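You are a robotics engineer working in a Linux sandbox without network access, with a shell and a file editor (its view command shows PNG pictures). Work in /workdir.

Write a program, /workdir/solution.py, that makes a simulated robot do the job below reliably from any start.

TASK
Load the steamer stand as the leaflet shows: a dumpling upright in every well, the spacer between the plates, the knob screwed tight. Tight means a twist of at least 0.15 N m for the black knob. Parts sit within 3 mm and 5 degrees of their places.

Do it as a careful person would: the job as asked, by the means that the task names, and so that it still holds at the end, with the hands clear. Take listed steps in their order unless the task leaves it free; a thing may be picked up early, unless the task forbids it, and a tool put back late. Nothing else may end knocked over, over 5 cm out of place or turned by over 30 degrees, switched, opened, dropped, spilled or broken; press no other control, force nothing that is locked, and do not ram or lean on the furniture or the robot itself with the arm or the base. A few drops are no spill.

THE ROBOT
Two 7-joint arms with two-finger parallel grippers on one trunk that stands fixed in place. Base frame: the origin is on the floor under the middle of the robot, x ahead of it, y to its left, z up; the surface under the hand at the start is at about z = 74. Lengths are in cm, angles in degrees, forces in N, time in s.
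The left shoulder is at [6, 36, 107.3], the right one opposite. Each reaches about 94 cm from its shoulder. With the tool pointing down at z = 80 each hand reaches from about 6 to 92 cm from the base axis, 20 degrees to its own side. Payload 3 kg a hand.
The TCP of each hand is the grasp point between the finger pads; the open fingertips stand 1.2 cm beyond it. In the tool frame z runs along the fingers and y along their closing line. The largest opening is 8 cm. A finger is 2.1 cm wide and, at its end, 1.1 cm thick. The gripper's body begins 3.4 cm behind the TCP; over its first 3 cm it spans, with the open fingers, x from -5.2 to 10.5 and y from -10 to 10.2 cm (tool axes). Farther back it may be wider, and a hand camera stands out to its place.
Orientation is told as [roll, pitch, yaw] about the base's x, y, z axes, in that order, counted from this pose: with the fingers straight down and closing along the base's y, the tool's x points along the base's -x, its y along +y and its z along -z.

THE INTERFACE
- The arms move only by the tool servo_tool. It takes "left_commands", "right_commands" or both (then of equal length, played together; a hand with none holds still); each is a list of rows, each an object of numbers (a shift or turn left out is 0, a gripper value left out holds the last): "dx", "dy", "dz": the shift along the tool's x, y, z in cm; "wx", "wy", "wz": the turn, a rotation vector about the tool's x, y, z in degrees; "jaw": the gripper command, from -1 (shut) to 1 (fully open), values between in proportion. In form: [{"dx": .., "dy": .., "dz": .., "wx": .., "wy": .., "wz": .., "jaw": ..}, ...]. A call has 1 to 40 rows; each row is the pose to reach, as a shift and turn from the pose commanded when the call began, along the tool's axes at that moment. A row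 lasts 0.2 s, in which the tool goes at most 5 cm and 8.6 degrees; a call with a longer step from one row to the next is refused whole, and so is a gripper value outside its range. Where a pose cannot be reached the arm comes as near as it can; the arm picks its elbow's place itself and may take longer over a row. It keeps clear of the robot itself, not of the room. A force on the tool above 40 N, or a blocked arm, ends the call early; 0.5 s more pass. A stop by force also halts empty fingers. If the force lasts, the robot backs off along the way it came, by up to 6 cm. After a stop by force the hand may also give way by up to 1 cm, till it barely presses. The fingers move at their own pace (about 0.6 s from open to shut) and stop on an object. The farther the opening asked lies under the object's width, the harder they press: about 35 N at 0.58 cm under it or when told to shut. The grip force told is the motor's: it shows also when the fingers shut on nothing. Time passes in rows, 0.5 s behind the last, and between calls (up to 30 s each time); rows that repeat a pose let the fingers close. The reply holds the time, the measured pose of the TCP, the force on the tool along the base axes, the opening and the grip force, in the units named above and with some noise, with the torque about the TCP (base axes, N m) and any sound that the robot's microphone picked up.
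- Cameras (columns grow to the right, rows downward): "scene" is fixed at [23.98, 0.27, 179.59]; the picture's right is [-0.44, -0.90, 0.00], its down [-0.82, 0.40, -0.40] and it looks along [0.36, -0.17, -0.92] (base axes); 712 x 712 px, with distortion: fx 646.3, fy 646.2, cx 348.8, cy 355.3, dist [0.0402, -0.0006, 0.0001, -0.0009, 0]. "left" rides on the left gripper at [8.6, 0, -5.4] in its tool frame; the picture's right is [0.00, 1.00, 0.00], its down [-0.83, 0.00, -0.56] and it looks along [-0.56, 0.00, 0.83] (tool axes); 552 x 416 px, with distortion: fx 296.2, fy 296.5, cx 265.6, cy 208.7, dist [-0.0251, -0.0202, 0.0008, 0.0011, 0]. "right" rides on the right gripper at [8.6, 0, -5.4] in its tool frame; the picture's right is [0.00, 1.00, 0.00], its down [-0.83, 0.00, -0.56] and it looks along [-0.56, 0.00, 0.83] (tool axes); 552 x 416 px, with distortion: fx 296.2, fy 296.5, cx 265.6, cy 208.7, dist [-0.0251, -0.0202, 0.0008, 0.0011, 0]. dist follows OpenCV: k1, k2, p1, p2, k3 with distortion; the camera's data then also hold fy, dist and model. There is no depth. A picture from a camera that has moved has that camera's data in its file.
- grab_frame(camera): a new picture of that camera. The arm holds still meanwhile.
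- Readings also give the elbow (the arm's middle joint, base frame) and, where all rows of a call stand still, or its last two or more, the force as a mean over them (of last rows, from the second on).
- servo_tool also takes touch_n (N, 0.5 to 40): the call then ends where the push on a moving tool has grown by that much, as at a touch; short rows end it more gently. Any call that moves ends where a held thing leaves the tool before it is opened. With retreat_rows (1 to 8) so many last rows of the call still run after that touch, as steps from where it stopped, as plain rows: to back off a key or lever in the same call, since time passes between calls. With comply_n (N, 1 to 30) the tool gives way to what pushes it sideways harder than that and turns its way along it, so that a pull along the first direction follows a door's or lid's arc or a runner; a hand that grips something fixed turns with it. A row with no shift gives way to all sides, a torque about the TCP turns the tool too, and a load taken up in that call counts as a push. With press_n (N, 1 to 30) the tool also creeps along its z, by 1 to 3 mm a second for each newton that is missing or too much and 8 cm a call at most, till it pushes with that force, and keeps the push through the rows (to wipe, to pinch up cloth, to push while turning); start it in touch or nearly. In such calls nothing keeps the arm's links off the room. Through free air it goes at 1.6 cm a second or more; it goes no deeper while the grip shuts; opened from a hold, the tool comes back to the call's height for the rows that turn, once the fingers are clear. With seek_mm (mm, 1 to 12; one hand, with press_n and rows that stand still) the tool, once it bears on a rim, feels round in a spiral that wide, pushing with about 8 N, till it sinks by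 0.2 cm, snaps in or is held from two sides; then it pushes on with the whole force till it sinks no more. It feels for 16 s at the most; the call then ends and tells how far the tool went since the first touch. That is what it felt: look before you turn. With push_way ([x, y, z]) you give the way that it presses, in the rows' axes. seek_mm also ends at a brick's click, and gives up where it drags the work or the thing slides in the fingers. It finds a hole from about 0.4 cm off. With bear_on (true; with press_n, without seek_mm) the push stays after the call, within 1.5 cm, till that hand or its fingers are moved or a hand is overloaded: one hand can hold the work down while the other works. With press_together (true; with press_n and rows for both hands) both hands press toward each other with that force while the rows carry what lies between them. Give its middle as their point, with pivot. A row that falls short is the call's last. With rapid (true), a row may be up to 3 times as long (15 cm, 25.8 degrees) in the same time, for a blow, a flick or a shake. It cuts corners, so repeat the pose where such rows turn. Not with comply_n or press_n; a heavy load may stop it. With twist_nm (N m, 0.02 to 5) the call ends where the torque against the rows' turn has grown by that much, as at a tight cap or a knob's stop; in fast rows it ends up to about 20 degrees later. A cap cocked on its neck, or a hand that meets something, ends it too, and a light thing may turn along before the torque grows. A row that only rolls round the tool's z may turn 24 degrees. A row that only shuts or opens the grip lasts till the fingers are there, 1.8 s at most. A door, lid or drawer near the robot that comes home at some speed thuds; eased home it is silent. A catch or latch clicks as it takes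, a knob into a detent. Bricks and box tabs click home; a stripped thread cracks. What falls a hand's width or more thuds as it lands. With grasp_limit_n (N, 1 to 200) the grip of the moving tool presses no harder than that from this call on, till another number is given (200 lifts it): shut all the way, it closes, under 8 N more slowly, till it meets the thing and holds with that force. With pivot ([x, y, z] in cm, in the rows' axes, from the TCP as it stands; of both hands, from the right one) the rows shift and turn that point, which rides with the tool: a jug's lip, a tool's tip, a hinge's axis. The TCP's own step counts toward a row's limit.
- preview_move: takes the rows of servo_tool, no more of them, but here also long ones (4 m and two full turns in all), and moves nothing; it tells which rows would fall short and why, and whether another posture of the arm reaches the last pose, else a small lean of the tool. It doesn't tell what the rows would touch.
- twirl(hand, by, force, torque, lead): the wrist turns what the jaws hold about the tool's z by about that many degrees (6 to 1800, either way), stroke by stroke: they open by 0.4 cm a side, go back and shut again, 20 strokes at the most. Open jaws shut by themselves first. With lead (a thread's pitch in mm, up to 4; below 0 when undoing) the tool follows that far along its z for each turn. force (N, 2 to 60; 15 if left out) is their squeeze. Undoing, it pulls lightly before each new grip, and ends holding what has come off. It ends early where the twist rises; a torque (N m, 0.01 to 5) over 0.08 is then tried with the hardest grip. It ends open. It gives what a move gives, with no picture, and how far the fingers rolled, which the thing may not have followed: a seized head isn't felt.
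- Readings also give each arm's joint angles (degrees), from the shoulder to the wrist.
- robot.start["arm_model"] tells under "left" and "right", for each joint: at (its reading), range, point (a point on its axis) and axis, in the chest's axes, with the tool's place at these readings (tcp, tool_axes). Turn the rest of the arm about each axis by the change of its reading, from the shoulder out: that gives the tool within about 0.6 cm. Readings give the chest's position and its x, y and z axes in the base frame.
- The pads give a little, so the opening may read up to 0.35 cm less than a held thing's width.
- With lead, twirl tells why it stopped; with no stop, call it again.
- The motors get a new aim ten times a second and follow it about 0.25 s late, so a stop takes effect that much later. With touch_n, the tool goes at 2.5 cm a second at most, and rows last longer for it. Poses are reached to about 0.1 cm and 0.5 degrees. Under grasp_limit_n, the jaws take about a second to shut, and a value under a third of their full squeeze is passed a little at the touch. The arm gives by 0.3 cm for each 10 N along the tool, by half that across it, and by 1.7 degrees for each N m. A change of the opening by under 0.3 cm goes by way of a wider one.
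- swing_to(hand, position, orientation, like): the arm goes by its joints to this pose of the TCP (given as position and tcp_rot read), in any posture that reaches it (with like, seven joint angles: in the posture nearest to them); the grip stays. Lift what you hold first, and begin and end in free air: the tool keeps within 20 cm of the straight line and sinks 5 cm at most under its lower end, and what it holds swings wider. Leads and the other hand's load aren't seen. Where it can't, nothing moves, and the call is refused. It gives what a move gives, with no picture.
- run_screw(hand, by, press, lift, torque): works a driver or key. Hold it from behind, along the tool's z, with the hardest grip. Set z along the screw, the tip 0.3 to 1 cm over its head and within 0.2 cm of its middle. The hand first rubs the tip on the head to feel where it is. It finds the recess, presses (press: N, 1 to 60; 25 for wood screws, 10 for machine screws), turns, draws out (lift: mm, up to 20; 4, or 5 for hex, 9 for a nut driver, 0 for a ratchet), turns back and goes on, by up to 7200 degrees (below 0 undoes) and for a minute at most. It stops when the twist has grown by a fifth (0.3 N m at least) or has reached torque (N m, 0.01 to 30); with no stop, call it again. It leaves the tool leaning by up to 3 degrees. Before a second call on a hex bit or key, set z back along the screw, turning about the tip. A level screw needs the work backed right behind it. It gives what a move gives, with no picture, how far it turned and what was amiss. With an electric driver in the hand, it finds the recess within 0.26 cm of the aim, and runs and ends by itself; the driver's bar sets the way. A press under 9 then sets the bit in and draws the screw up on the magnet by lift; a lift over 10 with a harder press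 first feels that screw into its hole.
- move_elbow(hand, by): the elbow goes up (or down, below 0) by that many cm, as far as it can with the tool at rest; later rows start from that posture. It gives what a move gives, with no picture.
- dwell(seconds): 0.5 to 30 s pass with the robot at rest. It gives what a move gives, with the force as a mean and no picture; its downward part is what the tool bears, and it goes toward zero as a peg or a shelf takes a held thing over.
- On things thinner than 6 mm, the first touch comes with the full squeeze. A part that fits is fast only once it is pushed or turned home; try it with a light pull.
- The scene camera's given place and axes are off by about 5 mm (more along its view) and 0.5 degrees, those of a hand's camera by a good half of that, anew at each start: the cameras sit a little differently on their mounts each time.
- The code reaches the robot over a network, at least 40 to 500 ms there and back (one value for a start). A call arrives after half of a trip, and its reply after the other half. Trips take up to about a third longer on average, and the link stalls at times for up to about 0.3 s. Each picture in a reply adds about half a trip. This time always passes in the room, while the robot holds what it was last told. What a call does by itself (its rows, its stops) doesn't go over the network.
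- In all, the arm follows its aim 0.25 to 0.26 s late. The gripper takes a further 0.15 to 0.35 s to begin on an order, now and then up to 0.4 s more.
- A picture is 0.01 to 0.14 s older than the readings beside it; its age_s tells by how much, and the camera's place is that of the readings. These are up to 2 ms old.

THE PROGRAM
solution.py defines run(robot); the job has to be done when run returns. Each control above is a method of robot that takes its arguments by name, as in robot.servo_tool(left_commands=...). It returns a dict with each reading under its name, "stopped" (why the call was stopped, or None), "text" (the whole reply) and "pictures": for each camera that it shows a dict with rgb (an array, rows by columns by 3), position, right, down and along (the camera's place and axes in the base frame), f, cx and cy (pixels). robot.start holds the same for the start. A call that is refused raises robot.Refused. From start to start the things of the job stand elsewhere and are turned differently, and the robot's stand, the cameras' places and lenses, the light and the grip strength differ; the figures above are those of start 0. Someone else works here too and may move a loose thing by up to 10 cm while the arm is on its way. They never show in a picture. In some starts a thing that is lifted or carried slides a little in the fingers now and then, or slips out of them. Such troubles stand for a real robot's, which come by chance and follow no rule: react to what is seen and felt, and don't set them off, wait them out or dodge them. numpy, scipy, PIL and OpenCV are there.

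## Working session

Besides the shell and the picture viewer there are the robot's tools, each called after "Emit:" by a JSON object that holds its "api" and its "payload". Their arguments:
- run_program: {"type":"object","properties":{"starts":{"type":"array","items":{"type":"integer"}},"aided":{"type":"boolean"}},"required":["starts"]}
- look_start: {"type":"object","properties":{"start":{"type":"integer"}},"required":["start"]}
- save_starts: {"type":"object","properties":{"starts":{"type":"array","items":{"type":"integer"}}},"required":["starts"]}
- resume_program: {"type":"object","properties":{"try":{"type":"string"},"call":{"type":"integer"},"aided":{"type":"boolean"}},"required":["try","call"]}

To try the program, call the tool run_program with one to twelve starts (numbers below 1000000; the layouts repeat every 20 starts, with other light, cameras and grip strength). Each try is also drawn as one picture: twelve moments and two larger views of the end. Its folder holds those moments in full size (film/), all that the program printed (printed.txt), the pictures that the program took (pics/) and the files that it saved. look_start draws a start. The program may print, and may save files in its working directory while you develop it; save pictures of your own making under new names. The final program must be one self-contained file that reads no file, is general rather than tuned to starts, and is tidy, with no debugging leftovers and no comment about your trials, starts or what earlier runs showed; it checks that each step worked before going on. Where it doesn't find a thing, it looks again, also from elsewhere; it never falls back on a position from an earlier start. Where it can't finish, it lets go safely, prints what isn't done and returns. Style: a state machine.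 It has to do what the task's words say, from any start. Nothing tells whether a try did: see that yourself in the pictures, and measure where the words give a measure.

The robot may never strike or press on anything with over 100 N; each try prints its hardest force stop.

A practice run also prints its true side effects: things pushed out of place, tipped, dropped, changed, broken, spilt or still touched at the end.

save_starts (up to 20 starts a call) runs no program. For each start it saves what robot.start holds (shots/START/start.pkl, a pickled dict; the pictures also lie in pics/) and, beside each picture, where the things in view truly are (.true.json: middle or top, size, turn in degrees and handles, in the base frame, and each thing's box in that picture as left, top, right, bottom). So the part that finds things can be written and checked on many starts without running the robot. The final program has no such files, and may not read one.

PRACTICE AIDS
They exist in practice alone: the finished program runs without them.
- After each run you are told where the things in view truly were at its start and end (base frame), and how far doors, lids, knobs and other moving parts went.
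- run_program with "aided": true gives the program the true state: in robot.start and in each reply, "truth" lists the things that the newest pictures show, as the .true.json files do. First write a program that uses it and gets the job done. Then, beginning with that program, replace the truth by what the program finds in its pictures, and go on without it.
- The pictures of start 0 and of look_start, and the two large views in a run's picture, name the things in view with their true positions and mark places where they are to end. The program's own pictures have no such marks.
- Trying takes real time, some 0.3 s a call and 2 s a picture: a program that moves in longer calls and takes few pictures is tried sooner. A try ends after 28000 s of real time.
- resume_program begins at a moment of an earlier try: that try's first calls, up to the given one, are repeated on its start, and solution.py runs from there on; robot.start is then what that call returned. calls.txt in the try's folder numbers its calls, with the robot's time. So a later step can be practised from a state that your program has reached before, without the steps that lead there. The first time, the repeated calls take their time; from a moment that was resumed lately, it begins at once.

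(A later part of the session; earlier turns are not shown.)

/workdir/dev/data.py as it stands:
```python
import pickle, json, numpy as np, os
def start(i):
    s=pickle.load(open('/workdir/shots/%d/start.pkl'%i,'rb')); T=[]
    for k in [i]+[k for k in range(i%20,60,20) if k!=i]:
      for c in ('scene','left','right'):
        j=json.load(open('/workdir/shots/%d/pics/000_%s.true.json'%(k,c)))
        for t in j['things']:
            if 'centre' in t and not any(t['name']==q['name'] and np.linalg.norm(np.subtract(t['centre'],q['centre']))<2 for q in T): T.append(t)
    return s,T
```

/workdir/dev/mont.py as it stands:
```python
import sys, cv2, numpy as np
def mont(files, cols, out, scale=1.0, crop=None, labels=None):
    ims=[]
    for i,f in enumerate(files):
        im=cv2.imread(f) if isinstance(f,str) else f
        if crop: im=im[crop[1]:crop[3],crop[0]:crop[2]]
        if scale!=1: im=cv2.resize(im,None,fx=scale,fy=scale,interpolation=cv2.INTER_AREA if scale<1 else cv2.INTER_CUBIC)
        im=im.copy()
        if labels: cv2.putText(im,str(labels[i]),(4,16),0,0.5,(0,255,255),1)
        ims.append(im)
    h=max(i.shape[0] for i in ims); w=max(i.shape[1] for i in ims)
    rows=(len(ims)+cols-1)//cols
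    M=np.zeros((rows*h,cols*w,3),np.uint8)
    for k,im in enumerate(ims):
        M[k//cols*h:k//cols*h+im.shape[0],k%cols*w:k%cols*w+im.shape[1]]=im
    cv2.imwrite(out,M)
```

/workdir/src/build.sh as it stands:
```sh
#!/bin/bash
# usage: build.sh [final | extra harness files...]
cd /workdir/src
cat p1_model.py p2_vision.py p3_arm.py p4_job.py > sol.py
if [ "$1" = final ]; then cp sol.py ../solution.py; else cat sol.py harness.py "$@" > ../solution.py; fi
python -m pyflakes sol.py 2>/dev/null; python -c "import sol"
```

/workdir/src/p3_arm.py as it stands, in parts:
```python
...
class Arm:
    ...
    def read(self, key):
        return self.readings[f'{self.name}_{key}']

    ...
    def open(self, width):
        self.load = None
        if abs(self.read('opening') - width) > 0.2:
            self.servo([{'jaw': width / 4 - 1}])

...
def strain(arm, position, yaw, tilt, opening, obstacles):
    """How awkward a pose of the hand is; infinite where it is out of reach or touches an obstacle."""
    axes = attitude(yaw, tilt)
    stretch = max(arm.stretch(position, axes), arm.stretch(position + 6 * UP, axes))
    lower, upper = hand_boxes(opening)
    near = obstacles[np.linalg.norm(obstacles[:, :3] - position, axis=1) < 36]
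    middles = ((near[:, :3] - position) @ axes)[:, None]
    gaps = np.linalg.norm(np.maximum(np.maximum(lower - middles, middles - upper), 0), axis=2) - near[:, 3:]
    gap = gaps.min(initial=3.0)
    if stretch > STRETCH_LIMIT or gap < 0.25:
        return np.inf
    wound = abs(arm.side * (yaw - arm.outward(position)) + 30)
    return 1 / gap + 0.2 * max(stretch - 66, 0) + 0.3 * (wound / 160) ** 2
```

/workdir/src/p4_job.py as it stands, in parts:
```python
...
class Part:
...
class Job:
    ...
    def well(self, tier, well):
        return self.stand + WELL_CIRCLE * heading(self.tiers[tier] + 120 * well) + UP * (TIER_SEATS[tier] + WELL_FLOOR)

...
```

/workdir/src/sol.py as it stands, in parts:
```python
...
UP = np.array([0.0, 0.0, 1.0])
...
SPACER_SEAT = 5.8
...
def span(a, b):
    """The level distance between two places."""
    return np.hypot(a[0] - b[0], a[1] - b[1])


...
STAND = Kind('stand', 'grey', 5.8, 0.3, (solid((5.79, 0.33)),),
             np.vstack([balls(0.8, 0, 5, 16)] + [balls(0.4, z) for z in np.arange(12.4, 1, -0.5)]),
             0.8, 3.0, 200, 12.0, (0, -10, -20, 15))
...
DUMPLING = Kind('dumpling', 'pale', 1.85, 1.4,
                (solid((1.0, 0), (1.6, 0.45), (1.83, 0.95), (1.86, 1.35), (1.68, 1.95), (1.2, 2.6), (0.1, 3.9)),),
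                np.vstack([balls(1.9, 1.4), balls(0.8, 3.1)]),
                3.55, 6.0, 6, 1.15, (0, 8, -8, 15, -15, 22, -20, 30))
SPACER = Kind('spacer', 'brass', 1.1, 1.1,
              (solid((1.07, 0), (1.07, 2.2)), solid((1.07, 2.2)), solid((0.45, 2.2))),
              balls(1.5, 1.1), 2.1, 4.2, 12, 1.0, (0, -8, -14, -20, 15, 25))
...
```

```bash
cd /workdir/src; head -c 29000 p4_job.py
```

```text
# ---------------------------------------------------------------- the job

SURVEY_STATIONS = ((0, 26), (12, 26), (-10, 26), (4, 19), (4, 36))  # ahead of the middle, to the hand's side
# Yaw from the outward direction, tilt, and the stand's place ahead of and beside the hand.
CALIBRATION_VIEWS = ((0, 0, 0, 0), (-80, 0, 4, -8), (-80, 22, -5, 8), (0, -10, 12, 0), (80, 22, -5, -8), (80, 0, 4, 8))
PROBES = ((0, 0), (0.22, 0), (-0.22, 0), (0, 0.22), (0, -0.22), (0.45, 0), (-0.45, 0))  # along and across the pads
ON_ROD = (1, 1, 0.1, 0, 1, 1)
LOOSELY_ON_ROD = (1, 1, 1, 0, 3, 3)


@dataclass(eq=False)
class Part:
    kind: Kind
    pose: np.ndarray

    def body(self):
        return self.kind.body + np.r_[self.pose[:3], 0]


class Job:
    """The state machine: each state is a method that checks its own outcome and returns the next state."""

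    def __init__(self, robot):
        readings = dict(robot.start)
        self.left, self.right = self.arms = Arm(robot, readings, 'left'), Arm(robot, readings, 'right')
        self.level = TABLE_GUESS
        self.stand = None     # its place on the board
        self.tiers = []       # the yaws of the plates on it
        self.filled = []      # (tier, well) of the dumplings in it
        self.spacer_on = self.knob_on = self.tight = False
        self.loose = []       # the parts that are still on the board
        self.scenery = None   # spheres on the outline of whatever else stands on the table
        self.board = None     # the outline round the parts as they were found
        self.offset = None    # of the carried part's underside, in the tool frame
        self.origin = None    # where the carried part was taken
        self.stroke_ends = 0

    # ------------------------------------------------------------ what is where

    def top(self):
        """The uppermost of stand and plates."""
        if not self.tiers:
            return Part(STAND, upright(self.stand))
        return Part(PLATE, upright(self.stand + UP * TIER_SEATS[len(self.tiers) - 1], self.tiers[-1]))

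    def well(self, tier, well):
        return self.stand + WELL_CIRCLE * heading(self.tiers[tier] + 120 * well) + UP * (TIER_SEATS[tier] + WELL_FLOOR)

    def wanted(self):
        return {PLATE: 2 - len(self.tiers), KNOB: 1 - self.knob_on, SPACER: 1 - self.spacer_on,
                DUMPLING: 6 - len(self.filled)}

    def obstacles(self, place):
        """Spheres for all that the hand must keep clear of while it works on a part at this place."""
        parts = self.loose + [Part(STAND, self.stand)] + [Part(DUMPLING, self.well(*well)) for well in self.filled]
        parts += [Part(SPACER, self.stand + UP * SPACER_SEAT)] * self.spacer_on
        bodies = [part.body() for part in parts if np.linalg.norm(part.pose[:3] - place[:3]) > 1.2]
        for seat in TIER_SEATS[:len(self.tiers)]:
            plate = Part(PLATE, self.stand + UP * seat)
            if np.linalg.norm(plate.pose - place[:3]) > 1.2:
                in_well = span(place, self.stand) < PLATE.radius and abs(place[2] - plate.pose[2]) < 1.5
                bodies.append(plate.body()[-1:] if in_well else plate.body())
        return np.vstack(bodies + [self.scenery])

    def free_spot(self, kind, near, arms, reach, room):
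        """The nearest place on the board with room round it, within reach of these arms."""
        others = [part for part in self.loose + [self.top()] if span(part.pose, near) > 0.5]
        cells = grid(near, 30, 40)[::2, ::2].reshape(-1, 2)
        for x, y in cells[np.argsort(np.linalg.norm(cells - near[:2], axis=1))]:
            if (cv2.pointPolygonTest(self.board, (x, y), True) > min(kind.radius, STAND.radius)
                    and all(span((x, y), arm.shoulder) < reach for arm in arms)
                    and all(span((x, y), part.pose) > part.kind.radius + room for part in others)):
                return np.array([x, y, self.level])
        raise Setback(f'there is no free place for the {kind.name}')

    # ------------------------------------------------------------ looking

    def look_over_table(self):
        """Finds the stand and the parts still to be loaded, from as many places as that takes."""
        middle = 55 if self.stand is None else self.stand[0] - 3
        cells, views = grid((middle + 12, 0), 42, 68), []
        for ahead, aside in SURVEY_STATIONS:
            for arm in self.arms:
                arm.open(8)
                arm.go(np.array([middle + ahead, arm.side * aside, self.level + 38]), 0, 10)
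                views.append(arm.look())
                if arm.wood is None:
                    arm.wood = views[-1].wood = views[-1].wood_tone(cells, self.level)
            complete = self.take_stock(views, cells)
            if complete and (self.scenery is not None or len(views) > 2):
                break
        for arm in self.arms:
            self.park(arm)
        if self.stand is None:
            raise Setback('the stand is not in view')
        if self.scenery is None:
            self.map_scenery(views, cells)

    def take_stock(self, views, cells):
        """Takes the best spots of each kind for the parts; tells whether all are there."""
        def spots(kind, height):
            found = [spot for view in views for spot in view.spots(kind, cells, height)]
            return [place for score, place in sorted(found, key=lambda spot: -spot[0]) if score > 0.6]

        top = self.top() if self.tiers else Part(STAND, UP * self.level)
        places = [place for place in spots(top.kind, top.pose[2]) if not self.tiers or span(place, self.stand) < 12]
        if places:
            self.stand = places[0] * FLAT + UP * self.level
        elif self.stand is None:
            return False
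        self.loose = []
        for kind, count in self.wanted().items():
            for place in spots(kind, self.level) if count else ():
                apart = all(span(place, part.pose) > kind.radius + part.kind.radius - 1
                            for part in self.loose + [self.top()])
                if apart and sum(part.kind is kind for part in self.loose) < count:
                    self.loose.append(Part(kind, upright(place)))
        return bool(places) and len(self.loose) == sum(self.wanted().values())

    def map_scenery(self, views, cells):
        """Whatever stands on the table besides the parts counts as a tall obstacle."""
        masks = [view.colours(cells, self.level) for view in views]
        seen, ground, blue = (np.any([mask[name] for mask in masks], axis=0) for name in ('seen', 'ground', 'blue'))
        table = cv2.fillConvexPoly(np.zeros(ground.shape, np.uint8), cv2.convexHull(cv2.findNonZero(np.uint8(ground))), 1)
        other = ring_mean(seen & ~ground & (blue | (table > 0)), 0, 1.25) > 0.95
        parts = self.loose + [self.top()]
        for part in parts:
            other &= np.linalg.norm(cells - part.pose[:2], axis=2) > part.kind.radius + 2
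        outlines = cv2.findContours(np.uint8(other), cv2.RETR_EXTERNAL, cv2.CHAIN_APPROX_NONE)[0]
        self.scenery = np.array([[*cells[row, column], self.level + height, 2.2]
                                 for outline in outlines if len(outline) > 40
                                 for column, row in outline[::8, 0] for height in range(1, 27, 3)]).reshape(-1, 4)
        rims = np.vstack([solid((part.kind.radius, 0), at=part.pose[:3]) for part in parts])
        self.board = cv2.convexHull(np.float32(rims[:, :2]))

    def sight(self, arm, part):
        """Measures a part on the board that was only spotted from afar."""
        view, kind = arm.look(), part.kind
        spots = view.spots(kind, grid(part.pose, kind.radius + 5, kind.radius + 5), self.level)
        for place in [place for _, place in spots if span(place, part.pose) < 2.5]:
            pose, score = measure(view, kind, upright(place))
            if score > 0.5:
                part.pose = pose
                return
        raise Setback(f'the {kind.name} is not where it was')

    def sight_stack(self, view):
        """Measures the stand's place and its top plate's yaw; returns how far it is from where it was thought to be."""
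        top = self.top()
        slack = ON_ROD if self.tiers else ON_BOARD
        pose, score = measure(view, top.kind, top.pose, slack)
        if score < 0.6:
            for _, place in view.spots(top.kind, grid(top.pose, 20, 20), top.pose[2])[:1]:
                pose, score = measure(view, top.kind, upright(place, top.pose[3]), slack)
        if score < 0.6 or span(pose, top.pose) > 12:
            raise Setback('the stand is not where it was')
        self.stand = pose[:3] * FLAT + UP * self.level
        if self.tiers:
            self.tiers[-1] += wrap(pose[3] - self.tiers[-1], 120)
        return span(pose, top.pose)

    def view_stack(self, arm):
        """Looks down on the stand until it is where it was last seen; returns that view."""
        for _ in range(5):
            yaw = arm.yaw if span(arm.position, self.stand) < 7 else arm.outward(self.stand)
            self.travel(arm, self.stand + heading(yaw), yaw, 10, extra=3 * len(self.tiers))
            view = arm.look()
            if self.sight_stack(view) < 0.2:
                return view
        raise Setback('the stand does not come to rest')

    def seat_of(self, view, well):
        """The pose of the dumpling in a well, or None where none stands there."""
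        pose, score = measure(view, DUMPLING, upright(self.well(*well)), doubt=0.6)
        return pose if score > 0.35 else None

    # ------------------------------------------------------------ moving

    def rise(self, arm):
        if arm.position[2] < self.level + TRAVEL - 1:
            arm.go(arm.position * FLAT + UP * (self.level + TRAVEL), step=2.5)

    def travel(self, arm, place, yaw, tilt, extra=0.0):
        """Goes over a place, high enough to carry anything over the stand."""
        self.rise(arm)
        arm.go(place[:3] * FLAT + UP * (self.level + TRAVEL + extra), yaw, tilt, step=3 if arm.load else 4)

    def park(self, arm):
        place = arm.shoulder * FLAT + [32, arm.side * 7, self.level + 28]
        if np.linalg.norm(arm.position - place) > 2:
            self.rise(arm)
            arm.go(place, 0, 0)

    def use(self, arm):
        """Takes the other arm out of this one's way."""
        self.park(self.right if arm is self.left else self.left)
        return arm

    def arm_for(self, part):
        return self.left if part.pose[1] > self.stand[1] else self.right

    def grip_point(self, kind, place, yaw, tilt):
        return place[:3] + UP * kind.grip_height(tilt) + heading(yaw) * 0.2 * (tilt > 45)

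    def strains(self, arm, kind, place, tilt, yaws):
        obstacles = self.obstacles(place)
        return np.array([strain(arm, self.grip_point(kind, place, yaw, tilt), yaw, tilt, kind.gape, obstacles)
                         for yaw in yaws])

    def plan(self, arm, part, goal, tilts):
        """The yaw to take a part with and a tilt that also serves at the goal, or None."""
        best, least = None, np.inf
        for rank, tilt in enumerate(tilts):
            yaws = arm.yaws(part.pose)
            at_goal = self.strains(arm, part.kind, goal, tilt, arm.yaws(goal))
            turning = abs(yaws - arm.yaws(goal)[at_goal.argmin()]) / 1000
            total = self.strains(arm, part.kind, part.pose, tilt, yaws) + at_goal.min() + turning + 0.08 * rank
            if total.min() < least:
                best, least = (yaws[total.argmin()], tilt), total.min()
        return best

    def best_yaw(self, arm, goal, tilt, yaws=None, dislike=0.0):
        yaws = arm.yaws(goal) if yaws is None else yaws
        total = self.strains(arm, arm.load, goal, tilt, yaws) + abs(yaws - arm.yaw) / 1000 + dislike
        if not np.isfinite(total).any():
            raise Setback(f'the hand has no room to put the {arm.load.name} in its place')
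        return yaws[total.argmin()]

    def aim(self, goal, yaw, tilt):
        """Where the TCP is when the carried part stands at the goal."""
        return goal - attitude(yaw, tilt) @ self.offset

    # ------------------------------------------------------------ handling

    def grasp(self, arm, part, yaw, tilt):
        """Closes the fingers on a measured part, looking twice on the way down that it stays put."""
        kind = part.kind
        slack = ON_ROD if kind is PLATE and span(part.pose, self.stand) < 1 else ON_BOARD
        arm.open(kind.gape)
        if span(arm.position, part.pose) > 2 or abs(arm.tilt - tilt) + abs(arm.yaw - yaw) > 5:
            self.travel(arm, part.pose, yaw, tilt)
        arm.go(self.grip_point(kind, part.pose, yaw, tilt) + 5 * UP, yaw, tilt, step=2.5)
        pose, score = measure(arm.look(), kind, part.pose, slack)
        if score < 0.4 or span(pose, part.pose) > 0.4:
            raise Setback(f'the {kind.name} has moved')
        point = self.grip_point(kind, pose, yaw, tilt)
        arm.go(point, yaw, tilt, step=1, touch_n=5)
        arm.settle(point, yaw, tilt, 0.08)
        again, score = measure(arm.look(), kind, pose, slack)
        if score < 0.3 or span(again, pose) > 0.5:
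            raise Setback(f'the {kind.name} is not between the fingers')
        arm.grip(kind)
        part.pose, self.origin = pose, pose[:3]
        self.offset = (pose[:3] - arm.position) @ arm.axes * [1, 0, 1]

    def take(self, arm, part, yaw, tilt):
        """Measures a part on the board and grasps it."""
        arm.open(part.kind.gape)
        self.travel(arm, part.pose, yaw, min(tilt, 15))
        self.sight(arm, part)
        self.grasp(arm, part, yaw, tilt)
        if part in self.loose:
            self.loose.remove(part)

    def fetch(self, kind, goal, tilts):
        """Takes the part of this kind that is nearest to the stand; returns the arm, the part and the hand's tilt."""
        if not any(part.kind is kind for part in self.loose):
            raise Setback(f'no {kind.name} is in view')
        parts = sorted((part for part in self.loose if part.kind is kind), key=lambda part: span(part.pose, self.stand))
        if kind is PLATE:
            parts.sort(key=lambda part: span(part.pose, self.arm_for(part).shoulder))
        for part in parts:
            arm = self.arm_for(part)
            grip = self.plan(arm, part, goal, tilts)
            if grip:
                self.take(self.use(arm), part, *grip)
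                return arm, part, grip[1]
        arm = self.arm_for(parts[0])
        self.shift(arm, parts[0], self.free_spot(kind, parts[0].pose, [arm], 66, max(kind.radius + 2, 7)))
        raise Setback(f'the {kind.name} had to be brought to a better place first')

    def shift(self, arm, part, spot):
        """Moves a part to another place on the board."""
        grip = self.plan(arm, part, spot, part.kind.tilts)
        if not grip:
            raise Setback(f'the hand cannot get at the {part.kind.name}')
        self.take(self.use(arm), part, *grip)
        self.set_down(arm, spot)

    def set_down(self, arm, spot):
        kind, tilt = arm.load, arm.tilt
        if kind is STAND:
            yaw = arm.yaw
            arm.slide(arm.position[2] + (0.7 if span(spot, self.origin) < 6 else 4.5), 0.7)
            arm.go(self.aim(spot, yaw, tilt) * FLAT + UP * arm.position[2], yaw, tilt, step=1)
            self.stand = spot
        else:
            yaw = self.best_yaw(arm, spot, tilt)
            self.travel(arm, self.aim(spot, yaw, tilt), yaw, tilt)
            arm.go(self.aim(spot, yaw, tilt) + 3 * UP, yaw, tilt, step=2)
        arm.slide(self.aim(spot, yaw, tilt)[2] - 0.8, 0.25, touch_n=2)
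        self.let_go(arm)

    def let_go(self, arm):
        arm.open(arm.load.gape)
        self.rise(arm)

    def carry_to(self, arm, goal_of, tilt, yaws=None):
        """Carries a small part over its goal, looking until the stand is found at rest; returns the hand's yaw."""
        for _ in range(5):
            yaw = self.best_yaw(arm, goal_of(), tilt, yaws)
            self.travel(arm, self.aim(goal_of(), yaw, tilt), yaw, tilt)
            if self.sight_stack(arm.look()) < 0.5:
                return yaw
        raise Setback('the stand does not come to rest')

    def thread(self, arm, yaw, tilt, depth):
        """Brings the carried part's bore down over the stud by a depth, feeling round where it meets the stud's end."""
        touching = self.aim(self.stand + UP * STUD_TOP, yaw, tilt)
        for along, across in PROBES:
            arm.settle(touching + along * heading(yaw) + across * heading(yaw + 90) + 0.7 * UP, yaw, tilt)
            arm.slide(touching[2] - depth - 0.3, 0.15, touch_n=3)
            if arm.position[2] < touching[2] - 0.55 * depth:
                return
            arm.slide(touching[2] + 0.7, 0.5)
        raise Setback(f'the {arm.load.name} does not go onto the rod')

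    def seat_dumpling(self, arm, well, yaw, tilt):
        point = self.aim(self.well(*well), yaw, tilt)
        if arm.position[2] > point[2] + 3:
            arm.go(point + 2.5 * UP, yaw, tilt, step=2, touch_n=4)
        arm.settle(point + UP, yaw, tilt)
        if not arm.slide(point[2] - 0.7, 0.15, touch_n=1.2):
            raise Setback('the dumpling does not meet the well')
        if well not in self.filled:
            self.filled.append(well)
        self.let_go(arm)

    def pose_in_hand(self, arm, offset, turn):
        """Measures the carried plate, given about how it is held; returns its offset and turn in the tool frame."""
        angles = Rotation.from_matrix(arm.axes @ turn).as_euler('zyx', degrees=True)
        pose, score = measure(arm.look(), PLATE, np.r_[arm.position + arm.axes @ offset, angles], LOOSELY_ON_ROD)
        if score < 0.5:
            raise Setback('the plate has slid in the fingers')
        return (pose[:3] - arm.position) @ arm.axes, arm.axes.T @ turn_of(pose).as_matrix()

    def mount_plate(self, tilts, wells_toward, strictness):
        """Puts a plate on the rod with its wells toward a direction. The other hand watches the stand meanwhile."""
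        seat = UP * TIER_SEATS[len(self.tiers)]
        arm, plate, tilt = self.fetch(PLATE, self.stand + seat, tilts)
        taken, turn = self.pose_in_hand(arm, self.offset, arm.axes.T @ turn_of(plate.pose).as_matrix())
        lead = plate.pose[3] - arm.yaw
        yaws = arm.yaws(self.stand)
        yaws = yaws + wrap(wells_toward - lead - yaws[0], 10)
        astray = abs(wrap(yaws + lead - wells_toward, 120))
        yaw = self.best_yaw(arm, self.stand + seat, tilt, yaws, strictness * astray)
        self.rise(arm)

        watcher = self.right if arm is self.left else self.left
        toward = -90 * watcher.side + 25 * watcher.side
        watcher.go(self.stand - 28 * heading(toward) + 22 * UP, toward, -15)
        self.stand_as_watched(watcher)
        self.travel(arm, self.aim(self.stand, yaw, tilt), yaw, tilt)
        now, turn = self.pose_in_hand(arm, taken, turn)
        self.offset = self.offset + now - taken
        axes = attitude(yaw, tilt) @ turn
        tilt -= np.degrees(np.arcsin(axes[:, 2] @ heading(yaw)))
        yaw -= wrap(bearing(axes[:, 0]) - yaw - lead)
        if self.stand_as_watched(watcher) > 0.15:
            raise Setback('the stand has moved')
        self.thread(arm, yaw, tilt, 1.8)
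        height = self.aim(self.stand + seat, yaw, tilt)[2]
        if not arm.slide(height + 0.6, 0.4, touch_n=6):
            arm.slide(height - 0.5, 0.15, touch_n=2.5)
        self.tiers.append(wells_toward + wrap(yaw + bearing(axes[:, 0]) - arm.yaw - wells_toward, 120))
        self.let_go(arm)
        self.park(watcher)

    def stand_as_watched(self, watcher):
        """Returns how far the stand has moved since the watching hand's last picture."""
        top = self.top()
        pose, score = measure(watcher.look(), top.kind, top.pose)
        if score < 0.4 or span(pose, top.pose) > 0.5:
            raise Setback('the stand has moved')
        before, self.watched = getattr(self, 'watched', pose), pose
        return span(pose, before)

    def check_top_plate(self, arm):
        view = self.view_stack(arm)
        pose, _ = measure(view, PLATE, self.top().pose, LOOSELY_ON_ROD)
        if abs(pose[2] - self.top().pose[2]) > 0.5:
            raise Setback('the plate is not on its seat')

    # ------------------------------------------------------------ the states

    def begin(self):
        for arm in self.arms:
            self.park(arm)
        self.look_over_table()
        return self.calibrate

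    def calibrate(self):
        """Finds how each hand's camera sits on its mount, and the board's height, from views of the stand."""
        levels = []
        for arm in (self.right, self.left):
            self.use(arm).open(8)
            views = []
            for turn, tilt, ahead, aside in CALIBRATION_VIEWS:
                yaw = arm.outward(self.stand) + turn
                self.travel(arm, self.stand - ahead * heading(yaw) - aside * heading(yaw + 90), yaw, tilt, extra=1)
                arm.slide(arm.position[2], 1)
                views.append(arm.look())
                places = [place for _, place in views[-1].spots(STAND, grid(self.stand, 10, 10), self.level)]
                if not places or span(places[0], self.stand) > 2.5:
                    raise Setback('the stand has moved')
            pose, mount, score = fit(views, STAND.shape, upright(self.stand), (2, 2, 2, 0, 0, 0),
                                     (24, 12, 6, 3, 2, 2), MOUNT_SLACK)
            if score < 0.8:
                raise Setback('the views of the stand do not agree')
            levels.append(pose[2])
            arm.mount, self.stand = mount, pose[:3]
        self.level = self.stand[2] = np.mean(levels)
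        for part in self.loose:
            part.pose[2] = self.level
        return self.make_room

    def make_room(self):
        """Moves the stand a little where it is too far for one hand or too close to another part."""
        far = max(span(self.stand, arm.shoulder) for arm in self.arms) > 76.5
        crowded = any(span(part.pose, self.stand) < PLATE.radius + part.kind.radius + (1 if part.kind is PLATE else 3)
                      for part in self.loose)
        if far or crowded:
            arm = min(self.arms, key=lambda arm: span(arm.shoulder, self.stand))
            self.shift(arm, self.top(), self.free_spot(STAND, self.stand, self.arms, 75.5, PLATE.radius + 3.5))
        return self.lower_plate

    def lower_plate(self):
        if not self.tiers:
            self.view_stack(self.use(self.left))
            self.mount_plate((ROD_TILT,), self.right.outward(self.stand) + 60, 0.02)
        self.check_top_plate(self.use(self.left))
        return self.dumplings

    def dumplings(self):
        """Puts one more dumpling into the top plate."""
        tier = len(self.tiers) - 1
        for well in [(tier, k) for k in range(3) if (tier, k) not in self.filled][:1]:
            arm, _, tilt = self.fetch(DUMPLING, self.well(*well), DUMPLING.tilts)
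            yaw = self.carry_to(arm, lambda: self.well(*well), tilt)
            self.seat_dumpling(arm, well, yaw, tilt)
        return self.check_wells

    def check_wells(self):
        """Sets right a dumpling that is off the middle of its well."""
        arm, tier = self.use(self.right), len(self.tiers) - 1
        view = self.view_stack(arm)
        for well in [well for well in self.filled if well[0] == tier]:
            pose = self.seat_of(view, well)
            if pose is not None and span(pose, self.well(*well)) > 0.25:
                raise Setback('a dumpling is off its place')
        if len(self.filled) < 3 * len(self.tiers):
            return self.dumplings
        return self.knob if tier else self.spacer

    def spacer(self):
        if not self.spacer_on:
            arm, _, tilt = self.fetch(SPACER, self.stand + UP * SPACER_RELEASE, SPACER.tilts)
            yaw = self.carry_to(arm, lambda: self.stand + UP * SPACER_RELEASE, tilt)
            self.thread(arm, yaw, tilt, 1.2)
            arm.slide(self.aim(self.stand + UP * SPACER_RELEASE, yaw, tilt)[2], 0.4, touch_n=4)
            self.spacer_on = True
            self.let_go(arm)
        view = self.view_stack(self.use(self.right))
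        pose, score = measure(view, SPACER, upright(self.stand + UP * SPACER_SEAT), (0.1, 0.1, 1, 0, 0, 0))
        if score < 0.4 or abs(pose[2] - self.level - SPACER_SEAT) > 0.5:
            raise Setback('the spacer is not on its seat')
        return self.upper_plate

    def upper_plate(self):
        if len(self.tiers) < 2:
            self.view_stack(self.use(self.left))
            self.mount_plate(PLATE.tilts[:4], self.tiers[0] + STAGGER, 1.0)
        self.check_top_plate(self.use(self.left))
        return self.stagger

    def stagger(self):
        """Turns the upper plate until its wells stand between those of the lower one."""
        error = wrap(self.tiers[1] - self.tiers[0] - STAGGER, 120)
        if abs(error) < 2:
            return self.dumplings
        arm, plate = self.use(self.left), self.top()
        yaw, tilt = self.plan(arm, plate, plate.pose[:3], (0, -8))
        self.grasp(arm, plate, yaw, tilt)
        arm.slide(arm.position[2] + 0.3, 0.3)
        arm.go(arm.position, arm.yaw - error, tilt)
        arm.slide(arm.position[2] - 0.7, 0.15, touch_n=2.5)
        self.let_go(arm)
        return self.upper_plate

    def knob(self):
        """Sets the knob on the stud and turns it until its thread holds."""
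        if self.knob_on:
            return self.screw
        arm, _, _ = self.fetch(KNOB, self.stand + UP * STUD_TOP, (0,))
        yaw = self.carry_to(arm, lambda: self.stand + UP * STUD_TOP, 0, arm.yaws(self.stand)[-1:])
        self.thread(arm, yaw, 0, 0.5)
        arm.roll(270, press_n=3)
        if not arm.slide(arm.position[2] + 0.5, 0.1, touch_n=6):
            raise Setback('the thread of the knob has not caught')
        arm.slide(arm.position[2] - 0.6, 0.1, touch_n=4)
        self.knob_on, self.knob_height = True, arm.position[2]
        arm.open(KNOB.gape)
        return self.screw

    def screw(self):
        """One stroke on the knob, pressing so that the stand does not turn along."""
        arm = self.use(self.left)
        yaw = arm.yaws(self.stand)[-1]
        if span(arm.position, self.stand) < 1.5:
            if yaw - arm.yaw > 10:
                arm.roll(arm.yaw - yaw)
        else:
            arm.open(KNOB.gape)
            self.travel(arm, self.stand, yaw, 0)
        if self.sight_stack(arm.look()) > 1:
            raise Setback('the stand has moved')
        point = self.stand * FLAT + UP * self.knob_height
        arm.settle(point, yaw, 0, 0.08)
        arm.grip(KNOB)
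        arm.load = None
        arm.roll(1, press_n=8)
        seated = arm.roll(270, press_n=8, twist_nm=0.1)
        while seated and not self.tight and arm.yaw > yaw - 280:
            arm.roll(6, pace=3, press_n=14)
            self.tight = arm.twist() > TIGHT_NM + 0.08
        self.knob_height = arm.position[2]
        arm.open(KNOB.gape)
        self.stroke_ends += 1
        if self.stroke_ends > 14:
            raise Setback('the knob does not get tight')
        return self.finish if self.tight else self.screw

    def finish(self):
        self.view_stack(self.left)
        for arm in self.arms:
            self.park(arm)
        print('The steamer stand is loaded and its knob is tight.')
        return None

    # ------------------------------------------------------------ setbacks

    def clear_hands(self):
        """Puts back what is held and takes both hands away."""
        for arm in sorted(self.arms, key=lambda arm: arm.load is not None):
            if arm.load:
                self.set_down(arm, self.origin)
            elif arm.position[2] < self.level + TRAVEL - 1:
                arm.open(min(max(arm.read('opening') + 1, 4), 5.2))
            self.park(arm)


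def run(robot):
    job = Job(robot)
    state, setbacks, upset = job.begin, 0, False
    while state and setbacks <= MAX_SETBACKS:
        try:
            if upset:
                job.clear_hands()
                job.look_over_table()
                upset = False
            state = state()
        except (Setback, robot.Refused) as trouble:
            print(f'{state.__name__}: {trouble}')
            setbacks, upset = setbacks + 1, True
```

```bash
cd /workdir/src; tail -c +29001 p4_job.py; cat harness.py
```

```text
# ======== practice harness (not part of the final program)
import pickle, traceback, sys
np.set_printoptions(precision=2, suppress=True, linewidth=200)
_run = run
_LOG = None; _T = [0.0]; _TRUTH = [None]; _SHOTS = []
MAX_SETBACKS = 8
def _log(*a): print('%6.1f' % _T[0], *a, file=_LOG, flush=True)
def _near(name, p):
    ts = [t for t in _TRUTH[0] or [] if t['name'].endswith(name) and 'centre' in t]
    if not ts: return None
    return min(ts, key=lambda t: np.linalg.norm(np.r_[t['centre'][:2], t['foot_top_z'][0]] - p[:3]))
def _caller():
    return '/'.join(f.name for f in traceback.extract_stack() if f.filename == __file__ or 'solution' in f.filename if not f.name.startswith(('_', '<', 'run', 'servo', 'follow')))
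class _Proxy:
    def __init__(s, robot): s.r = robot; s.start = robot.start; s.Refused = robot.Refused; s.job = None
    def __getattr__(s, name):
        def _call(**kw):
            rep = getattr(s.r, name)(**kw)
            if 't' in rep: _T[0] = rep['t']
            if rep.get('truth') is not None: _TRUTH[0] = rep['truth']
            if name == 'grab_frame':
                c = kw['camera']; arm = getattr(s.job, c, None)
                _SHOTS.append((_caller(), c, dict(rep, t=_T[0], mount=arm.mount.copy() if arm else None, wood=arm.wood if arm else None, load=arm.load.name if arm and arm.load else None, state={k: v for k, v in s.job.left.readings.items() if k not in ('pictures', 'arm_model', 'truth')})))
                _log('PIC', len(_SHOTS) - 1, c, _caller())
            else:
                h = 'left' if 'left_commands' in kw or kw.get('hand') == 'left' or name == 'dwell' else 'right'
                extra = [x[:110] for x in rep['text'].split('\n') if not x.startswith(('t:', 'left_', 'right_', 'chest', 'left joints', 'right joints', 'stops so'))]
                arm = getattr(s.job, h); held = ''
                if arm.load and 'position' in str(rep.keys()):
                    p = np.array(rep[h + '_position']); t = _near(arm.load.name, p - [0, 0, 2.5])
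                    r = rep[h + '_tcp_rot']
                    if t: held = 'HELD %s tilt %s yaw %.0f' % ((np.array(t['centre']) - p) @ attitude(r[2], r[1], r[0]), t['tilt'], wrap(t['yaw'] - r[2]))
                _log(h[0], _caller(), rep[h + '_position'], rep[h + '_tcp_rot'], 'F', rep[h + '_contact_force'], 'Tz', rep[h + '_torque'][2], 'op', rep[h + '_opening'], 'J7', rep[h + '_joint angles'][6], held, extra or '')
            return rep
        return _call
_measure = measure
def measure(view, kind, pose, *a, **k):
    out, score = _measure(view, kind, pose, *a, **k)
    t = _near(kind.name, out); s = ''
    if t: s = 'ERR %s yaw %.1f tilt %s' % (out[:3] - np.r_[t['centre'][:2], t['foot_top_z'][0]], wrap(out[3] - t['yaw'] - 90, 120) if kind is PLATE else 0, t['tilt'])
    _log('   MEAS', _caller().split('/')[-2], kind.name, out, 'score %.2f' % score, 'from guess %.2f' % span(out, pose), s)
    return out, score
_init = Job.__init__
def _jobinit(self, robot): _init(self, robot); robot.job = self; _hook(self)
Job.__init__ = _jobinit
def _hook(job): pass
_sinit = Setback.__init__
def _setback(self, *a): _sinit(self, *a); _log('SETBACK', *a, _caller())
Setback.__init__ = _setback
_fit = fit
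def fit(views, *a, **k):
    out = _fit(views, *a, **k)
    if len(views) > 1: _log('   CAL', out[0], out[1], out[2], (_near('stand', out[0]) or {}).get('centre'))
    return out
def run(robot):
    global _LOG
    _LOG = open('log.txt', 'w'); proxy = _Proxy(robot)
    try: _run(proxy)
    except Exception: traceback.print_exc(file=_LOG); print(traceback.format_exc()[-700:])
    finally:
        j = proxy.job
        _log('END', j.stand, j.level, j.tiers, j.filled); _LOG.close(); pickle.dump(_SHOTS, open('shots.pkl', 'wb'))
```

View /workdir/start0/pics/000_scene.png

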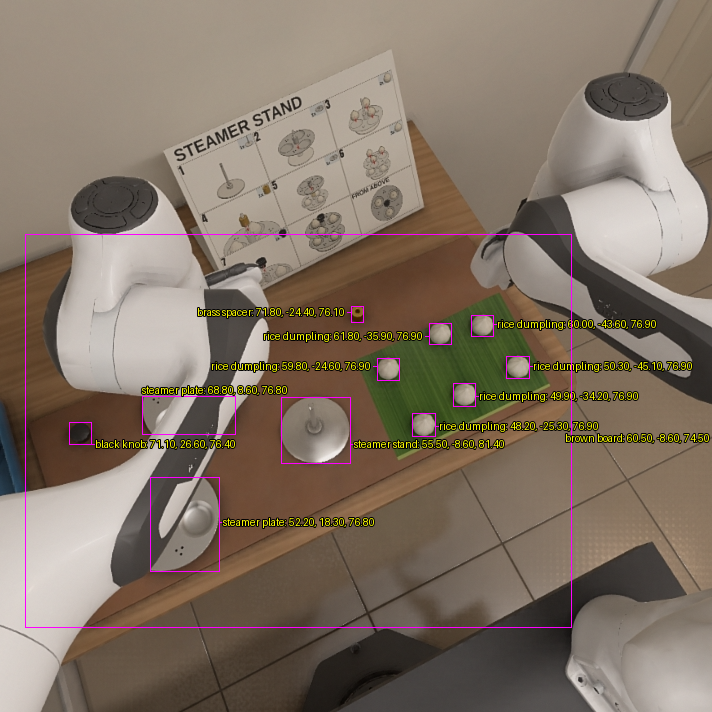

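```bash
cd /workdir/dev; cat t8.py; cat show.py; ls /workdir/runs | tail -30
```

```text
import sys; sys.path.insert(0,'/workdir/src')
from sol import *
from data import start
from show import load
import time
np.set_printoptions(precision=2,suppress=True,linewidth=200)
class Rb:
    def __init__(s,st): s.start=st
for n in (0,1,2,4,5,6,7,8,9,11,13,14):
    st,T=start(n); j=Job(Rb(st)); j.level=75.; t0=time.time()
    cells=grid((67,0),42,68); V=[]
    for nm,c,r in load('015_start%d'%n)[:2]:
        v=View(r['pictures'][c],np.zeros(6),None,8,False); v.wood=v.wood_tone(cells,75); V.append(v)
    ok=j.take_stock(V,cells); j.map_scenery(V,cells); t1=time.time()
    err=max(min(span(p.pose,t['centre']) for t in T if t['name'].endswith(p.kind.name)) for p in j.loose+[j.top()])
    out=[]
    def do(kind,goal,tilts,key):
        parts=sorted([p for p in j.loose if p.kind is kind],key=key)
        for p in parts:
            arm=j.arm_for(p); g=j.plan(arm,p,goal,tilts)
            if g:
                a=j.strains(arm,kind,p.pose,g[1],[g[0]])[0]; b=j.strains(arm,kind,goal,g[1],arm.yaws(goal)); j.loose.remove(p)
                out.append('%s%d/%d>%d(%.1f,%.1f)'%(kind.name[0],g[1],g[0],arm.yaws(goal)[b.argmin()],a,b.min())); return
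            out.append('NO-'+kind.name)
    ks=lambda p:span(p.pose,j.stand); kp=lambda p:span(p.pose,j.left.shoulder)
    do(PLATE,j.stand+UP*2.2,(52,),kp); j.tiers.append(j.right.outward(j.stand)+60)
    for k in range(3): do(DUMPLING,j.well(0,k),DUMPLING.tilts,ks); j.filled.append((0,k))
    do(SPACER,j.stand+UP*SPACER_RELEASE,SPACER.tilts,ks); j.spacer_on=True
    do(PLATE,j.stand+UP*8,PLATE.tilts[:4],kp); j.tiers.append(j.tiers[0]+60)
    for k in range(3): do(DUMPLING,j.well(1,k),DUMPLING.tilts,ks); j.filled.append((1,k))
    do(KNOB,j.stand+UP*STUD_TOP,(0,),ks)
    print(n,ok,round(err,1),len(j.scenery),'%.1f %.1f'%(t1-t0,time.time()-t1),' '.join(out))
import sys,pickle
from mont import *
def load(run): return pickle.load(open('/workdir/runs/%s/shots.pkl'%run,'rb'))
def show(S,idx,cols=4,out='a.png',scale=1.0):
    mont([S[i][2]['pictures'][S[i][1]]['rgb'][:,:,::-1] for i in idx],cols,out,scale,labels=['%d %s %s'%(i,S[i][0],S[i][1]) for i in idx])
if __name__=='__main__':
    S=load(sys.argv[1])
    if len(sys.argv)==2: print([(i,s[0],s[1][0]) for i,s in enumerate(S)])
    else: show(S,eval(sys.argv[2]),int(sys.argv[3]) if len(sys.argv)>3 else 3)
007_start3
008_start3
009_start3
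010_start3
011_start3
012_start3
015_start0
015_start1
015_start11
015_start13
015_start14
015_start2
015_start4
015_start5
015_start6
015_start7
015_start8
015_start9
016_start0
016_start1
016_start12
016_start13
016_start14
016_start2
016_start4
016_start5
016_start6
016_start7
016_start8
016_start9
```

```bash
cd /workdir/src; python - <<'E'
import re
s=open('p3_arm.py').read()
s=s.replace("""    return 1 / gap + 0.2 * max(stretch - 66, 0) + 0.3 * (wound / 160) ** 2""",
"""    lean = np.sin(np.radians(tilt))
    crossing = abs(lean) + lean * np.cos(np.radians(yaw + 45 * arm.side))
    return max(1 / gap - 0.7, 0) + 0.2 * max(stretch - 66, 0) + 0.3 * (wound / 160) ** 2 + 0.6 * crossing""")
open('p3_arm.py','w').write(s)
s=open('p4_job.py').read()
s=s.replace("""        parts = self.loose + [Part(STAND, self.stand)] + [Part(DUMPLING, self.well(*well)) for well in self.filled]
        parts += [Part(SPACER, self.stand + UP * SPACER_SEAT)] * self.spacer_on
""","""        parts = self.loose + [Part(DUMPLING, self.well(*well)) for well in self.filled]
        if span(place, self.stand) > 1.2:
            parts += [Part(STAND, self.stand)] + [Part(SPACER, self.stand + UP * SPACER_SEAT)] * self.spacer_on
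""")
open('p4_job.py','w').write(s)
E
./build.sh; cd ../dev; python t8.py
```

```text
0 True 0.8 1179 1.5 1.6 p52/-200>-201(0.3,0.2) d15/122>113(0.3,0.5) d-20/54>29(0.0,0.5) d15/-57>-54(0.2,0.5) s0/60>59(0.0,0.0) p0/-73>-71(0.0,0.0) d0/70>123(0.0,0.0) d0/62>65(0.0,0.0) d0/48>49(0.0,0.0) k0/62>-91(0.1,0.0)
1 True 0.9 1107 1.4 1.8 p52/-197>-202(0.4,0.3) d15/126>117(0.2,0.4) d-20/50>34(0.0,0.5) d15/-46>-48(0.2,0.5) s-8/17>54(0.0,0.0) p0/-64>-62(0.0,0.0) d0/86>128(0.0,0.0) d0/65>70(0.0,0.0) d0/52>54(0.0,0.0) k0/71>-82(0.1,0.0)
2 True 0.9 981 1.4 1.7 p52/-192>-196(0.4,0.3) d15/144>118(0.2,0.9) d-20/36>35(0.0,0.5) d-15/55>112(0.0,0.9) s-20/51>55(0.0,0.0) p0/-49>-56(0.0,0.0) d0/88>128(0.0,0.0) d0/67>72(0.0,0.0) d-8/38>35(0.0,0.3) k0/-29>-26(0.0,0.0)
4 True 0.7 828 1.4 1.6 p52/-196>-197(0.4,0.3) d15/137>132(0.2,1.5) d-20/39>29(0.0,0.5) d-15/59>106(0.0,1.4) s-20/14>49(0.9,0.0) p-20/-22>-47(0.1,0.0) d0/79>122(0.0,0.0) d0/62>66(0.0,0.0) d-8/32>29(0.0,0.7) NO-knob
5 True 0.4 1620 1.4 2.8 p52/-92>73(0.8,0.4) d15/122>117(0.2,1.0) d15/36>174(0.3,1.0) d-15/56>111(0.0,1.0) s-20/21>54(0.2,0.0) p-8/-39>-46(0.0,0.0) d0/127>127(0.1,0.0) d0/67>71(0.0,0.0) d-8/38>34(0.0,0.3) k0/64>-86(0.4,0.0)
6 True 0.8 1413 1.4 2.0 p52/-191>-197(0.4,0.3) d15/125>121(0.2,0.4) d-20/49>38(0.0,0.5) d15/-49>-44(0.3,0.5) s-14/21>48(0.0,0.0) p0/-59>-57(0.0,0.0) d0/87>132(0.0,0.0) d0/69>75(0.0,0.0) d0/50>58(0.0,0.0) k0/-68>-77(0.0,0.0)
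7 True 0.4 1620 1.6 2.2 p52/-192>-198(0.4,0.3) d15/124>119(0.2,0.4) d-20/38>35(0.0,0.5) d15/-53>-47(0.2,0.5) s-8/50>55(0.0,0.0) p0/-59>-58(0.0,0.0) d0/89>129(0.0,0.0) d0/70>72(0.0,0.0) d0/58>55(0.0,0.0) k0/64>-28(0.1,0.0)
8 True 0.6 1665 1.4 3.1 p52/-91>65(0.8,0.5) d15/134>110(0.3,0.5) d15/46>187(0.3,0.6) d22/-42>-66(0.3,0.4) s-8/42>47(0.0,0.0) p-8/-37>-54(0.0,0.0) d0/75>120(0.0,0.0) d0/58>63(0.0,0.0) d0/28>47(0.0,0.0) k0/-64>-94(0.2,0.0)
9 True 0.4 1863 1.4 2.1 p52/-186>-203(0.4,0.3) d15/128>124(0.2,0.8) d-20/43>41(0.0,0.5) d-15/40>118(0.0,0.8) s-14/54>51(0.0,0.0) p0/-55>-53(0.0,0.0) d0/95>134(0.0,0.0) d0/62>78(0.0,0.0) d-8/-87>41(0.4,0.1) k0/-65>-73(0.0,0.0)
11 True 0.6 1278 1.4 1.8 p52/-198>-204(0.4,0.3) d15/121>120(0.2,0.4) d-20/55>37(0.0,0.5) d15/-47>-46(0.2,0.5) s0/8>67(0.0,0.0) p0/-65>-64(0.0,0.0) d0/85>130(0.0,0.0) d0/73>73(0.0,0.0) d0/51>57(0.0,0.0) k0/92>-84(0.2,0.0)
13 True 0.8 1863 1.4 2.1 p52/-194>-198(0.3,0.2) d15/127>116(0.2,0.5) d-20/41>32(0.0,0.5) d15/-50>-50(0.2,0.5) s0/53>62(0.0,0.0) p0/-69>-68(0.0,0.0) d0/80>126(0.0,0.0) d0/60>68(0.0,0.0) d0/49>52(0.0,0.0) k0/-78>-88(0.0,0.0)
14 True 0.7 2115 1.4 2.3 p52/-188>-196(0.4,0.3) d15/113>127(0.3,0.4) d-20/46>43(0.0,0.5) d15/-63>-39(0.3,0.5) s0/45>73(0.0,0.0) p0/-56>-56(0.0,0.0) d0/91>137(0.0,0.0) d0/79>80(0.0,0.0) d0/65>63(0.0,0.0) k0/69>-76(0.1,0.0)
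```

Emit:
{"api": "run_program", "payload": {"starts": [3,0], "aided": true}}

```text
start 3: the program ran to its end; ended at 478 s after 203 calls; force stops 0; side effects: none; picture: runs/017_start3/film.png
truly, at the start (base frame, cm): steamer stand middle [56.0, -3.0, 81.4], turned -90.0 degrees; steamer plate middle [69.5, 14.0, 76.8], turned -90.0 degrees; rice dumpling middle [50.0, -19.0, 76.9], turned -90.0 degrees; rice dumpling middle [50.0, -28.5, 76.9], turned -53.0 degrees; rice dumpling middle [50.0, -38.0, 76.9], turned -16.0 degrees; steamer plate middle [53.0, 24.0, 76.8], turned -90.0 degrees; rice dumpling middle [60.0, -19.0, 76.9], turned -90.0 degrees; rice dumpling middle [60.0, -28.5, 76.9], turned -53.0 degrees; rice dumpling middle [60.0, -38.0, 76.9], turned -16.0 degrees; brass spacer middle [72.0, -19.0, 76.1], turned -90.0 degrees; black knob middle [72.0, 32.0, 76.4], turned -90.0 degrees; brown board middle [61.0, -3.0, 74.5], turned -90.0 degrees
truly, at the end (base frame, cm): steamer stand middle [56.0, -3.0, 81.4], turned -90.0 degrees; steamer plate middle [69.5, 14.0, 76.8], turned -90.0 degrees; rice dumpling middle [50.0, -19.0, 76.9], turned -90.0 degrees; rice dumpling middle [50.0, -28.5, 76.9], turned -53.0 degrees; rice dumpling middle [50.0, -38.0, 76.9], turned -16.0 degrees; steamer plate middle [53.0, 24.0, 76.8], turned -90.0 degrees; rice dumpling middle [60.0, -19.0, 76.9], turned -90.0 degrees; rice dumpling middle [60.0, -28.5, 76.9], turned -53.0 degrees; rice dumpling middle [60.0, -38.0, 76.9], turned -16.0 degrees; brass spacer middle [72.0, -19.0, 76.1], turned -90.0 degrees; black knob middle [72.0, 32.0, 76.4], turned -90.0 degrees; brown board middle [61.0, -3.0, 74.5], turned -90.0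 degrees; orange t-shirt middle [53.9, 56.2, 77.8]; blue plastic basin middle [64.5, 55.7, 76.5], turned -90.0 degrees
lower_plate: the left hand did not get through: stopped in row 3 (left hand): the arm was blocked (forearm on something outside); the commanded pose is now the measured one
lower_plate: the left hand did not get through: stopped in row 8 (left hand): the arm was blocked (forearm on something outside); the commanded pose is now the measured one
lower_plate: the left hand did not get through: stopped in row 7 (left hand): the arm was blocked (forearm on something outside); the commanded pose is now the measured one
lower_plate: the left hand did not get through: stopped in row 7 (left hand): the arm was blocked (forearm on something outside); the commanded pose is now the measured one
lower_plate: the left hand did not get through: stopped in row 7 (left hand): the arm was blocked (forearm on something outside); the commanded pose is now the measured one
lower_plate: the left hand did not get through: stopped in row 7 (left hand): the arm was blocked (forearm on something outside); the commanded pose is now the measured one
lower_plate: the left hand did not get through: stopped in row 8 (left hand): the arm was blocked (forearm on something outside); the commanded pose is now the measured one
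lower_plate: the left hand did not get through: stopped in row 7 (left hand): the arm was blocked (forearm on something outside); the commanded pose is now the measured one
lower_plate: the left hand did not get through: stopped in row 8 (left hand): the arm was blocked (forearm on something outside); the commanded pose is now the measured one

start 0: the program ran to its end; ended at 265 s after 131 calls; force stops 0; side effects: none; picture: runs/017_start0/film.png
truly, at the start (base frame, cm): steamer stand middle [55.5, -8.6, 81.4], turned -89.0 degrees; steamer plate middle [68.8, 8.6, 76.8], turned -89.0 degrees; rice dumpling middle [48.2, -25.3, 76.9], turned -134.0 degrees; rice dumpling middle [49.9, -34.2, 76.9], turned -52.0 degrees; rice dumpling middle [50.3, -45.1, 76.9], turned 175.0 degrees; steamer plate middle [52.2, 18.3, 76.8], turned -89.0 degrees; rice dumpling middle [59.8, -24.6, 76.9], turned -89.0 degrees; rice dumpling middle [61.8, -35.9, 76.9], turned -5.0 degrees; rice dumpling middle [60.0, -43.6, 76.9], turned -15.0 degrees; brass spacer middle [71.8, -24.4, 76.1], turned -89.0 degrees; black knob middle [71.1, 26.6, 76.4], turned -89.0 degrees; brown board middle [60.5, -8.6, 74.5], turned -89.0 degrees
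truly, at the end (base frame, cm): steamer stand middle [55.5, -8.6, 81.4], turned -89.0 degrees; steamer plate middle [68.8, 8.6, 76.8], turned -89.0 degrees; rice dumpling middle [48.2, -25.3, 76.9], turned -134.0 degrees; rice dumpling middle [49.9, -34.2, 76.9], turned -52.0 degrees; rice dumpling middle [50.3, -45.1, 76.9], turned 175.0 degrees; steamer plate middle [52.2, 18.3, 76.8], turned -89.0 degrees; rice dumpling middle [59.8, -24.6, 76.9], turned -89.0 degrees; rice dumpling middle [61.8, -35.9, 76.9], turned -5.0 degrees; rice dumpling middle [60.0, -43.6, 76.9], turned -15.0 degrees; brass spacer middle [71.8, -24.4, 76.1], turned -89.0 degrees; black knob middle [71.1, 26.6, 76.4], turned -89.0 degrees; brown board middle [60.5, -8.6, 74.5], turned -89.0 degrees; orange t-shirt middle [53.9, 51.2, 77.8]; blue plastic basin middle [64.5, 50.7, 76.5], turned -90.0 degrees; checked towel middle [74.3, 51.5, 76.9]
lower_plate: the left hand did not get through: stopped in row 4 (left hand): the arm was blocked (forearm on something outside); the commanded pose is now the measured one
lower_plate: the left hand did not get through: stopped in row 3 (left hand): the arm was blocked (forearm on something outside); the commanded pose is now the measured one
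lower_plate: the left hand did not get through: stopped in row 13 (left hand): the arm was blocked (forearm on something outside); the commanded pose is now the measured one
lower_plate: the left hand did not get through: stopped in row 2 (left hand): the arm was blocked (forearm on something outside); the commanded pose is now the measured one
lower_plate: the left hand did not get through: stopped in row 8 (left hand): the arm was blocked; the commanded pose is now the measured one
lower_plate: the left hand did not get through: stopped in row 2 (left hand): the arm was blocked (forearm on something outside); the commanded pose is now the measured one
lower_plate: the left hand did not get through: stopped in row 7 (left hand): the arm was blocked (forearm on something outside); the commanded pose is now the measured one
lower_plate: the left hand did not get through: stopped in row 11 (left hand): the arm was blocked; the commanded pose is now the measured one
lower_plate: the left hand did not get through: stopped in row 7 (left hand): the arm was blocked (forearm on something outside); the commanded pose is now the measured one
```

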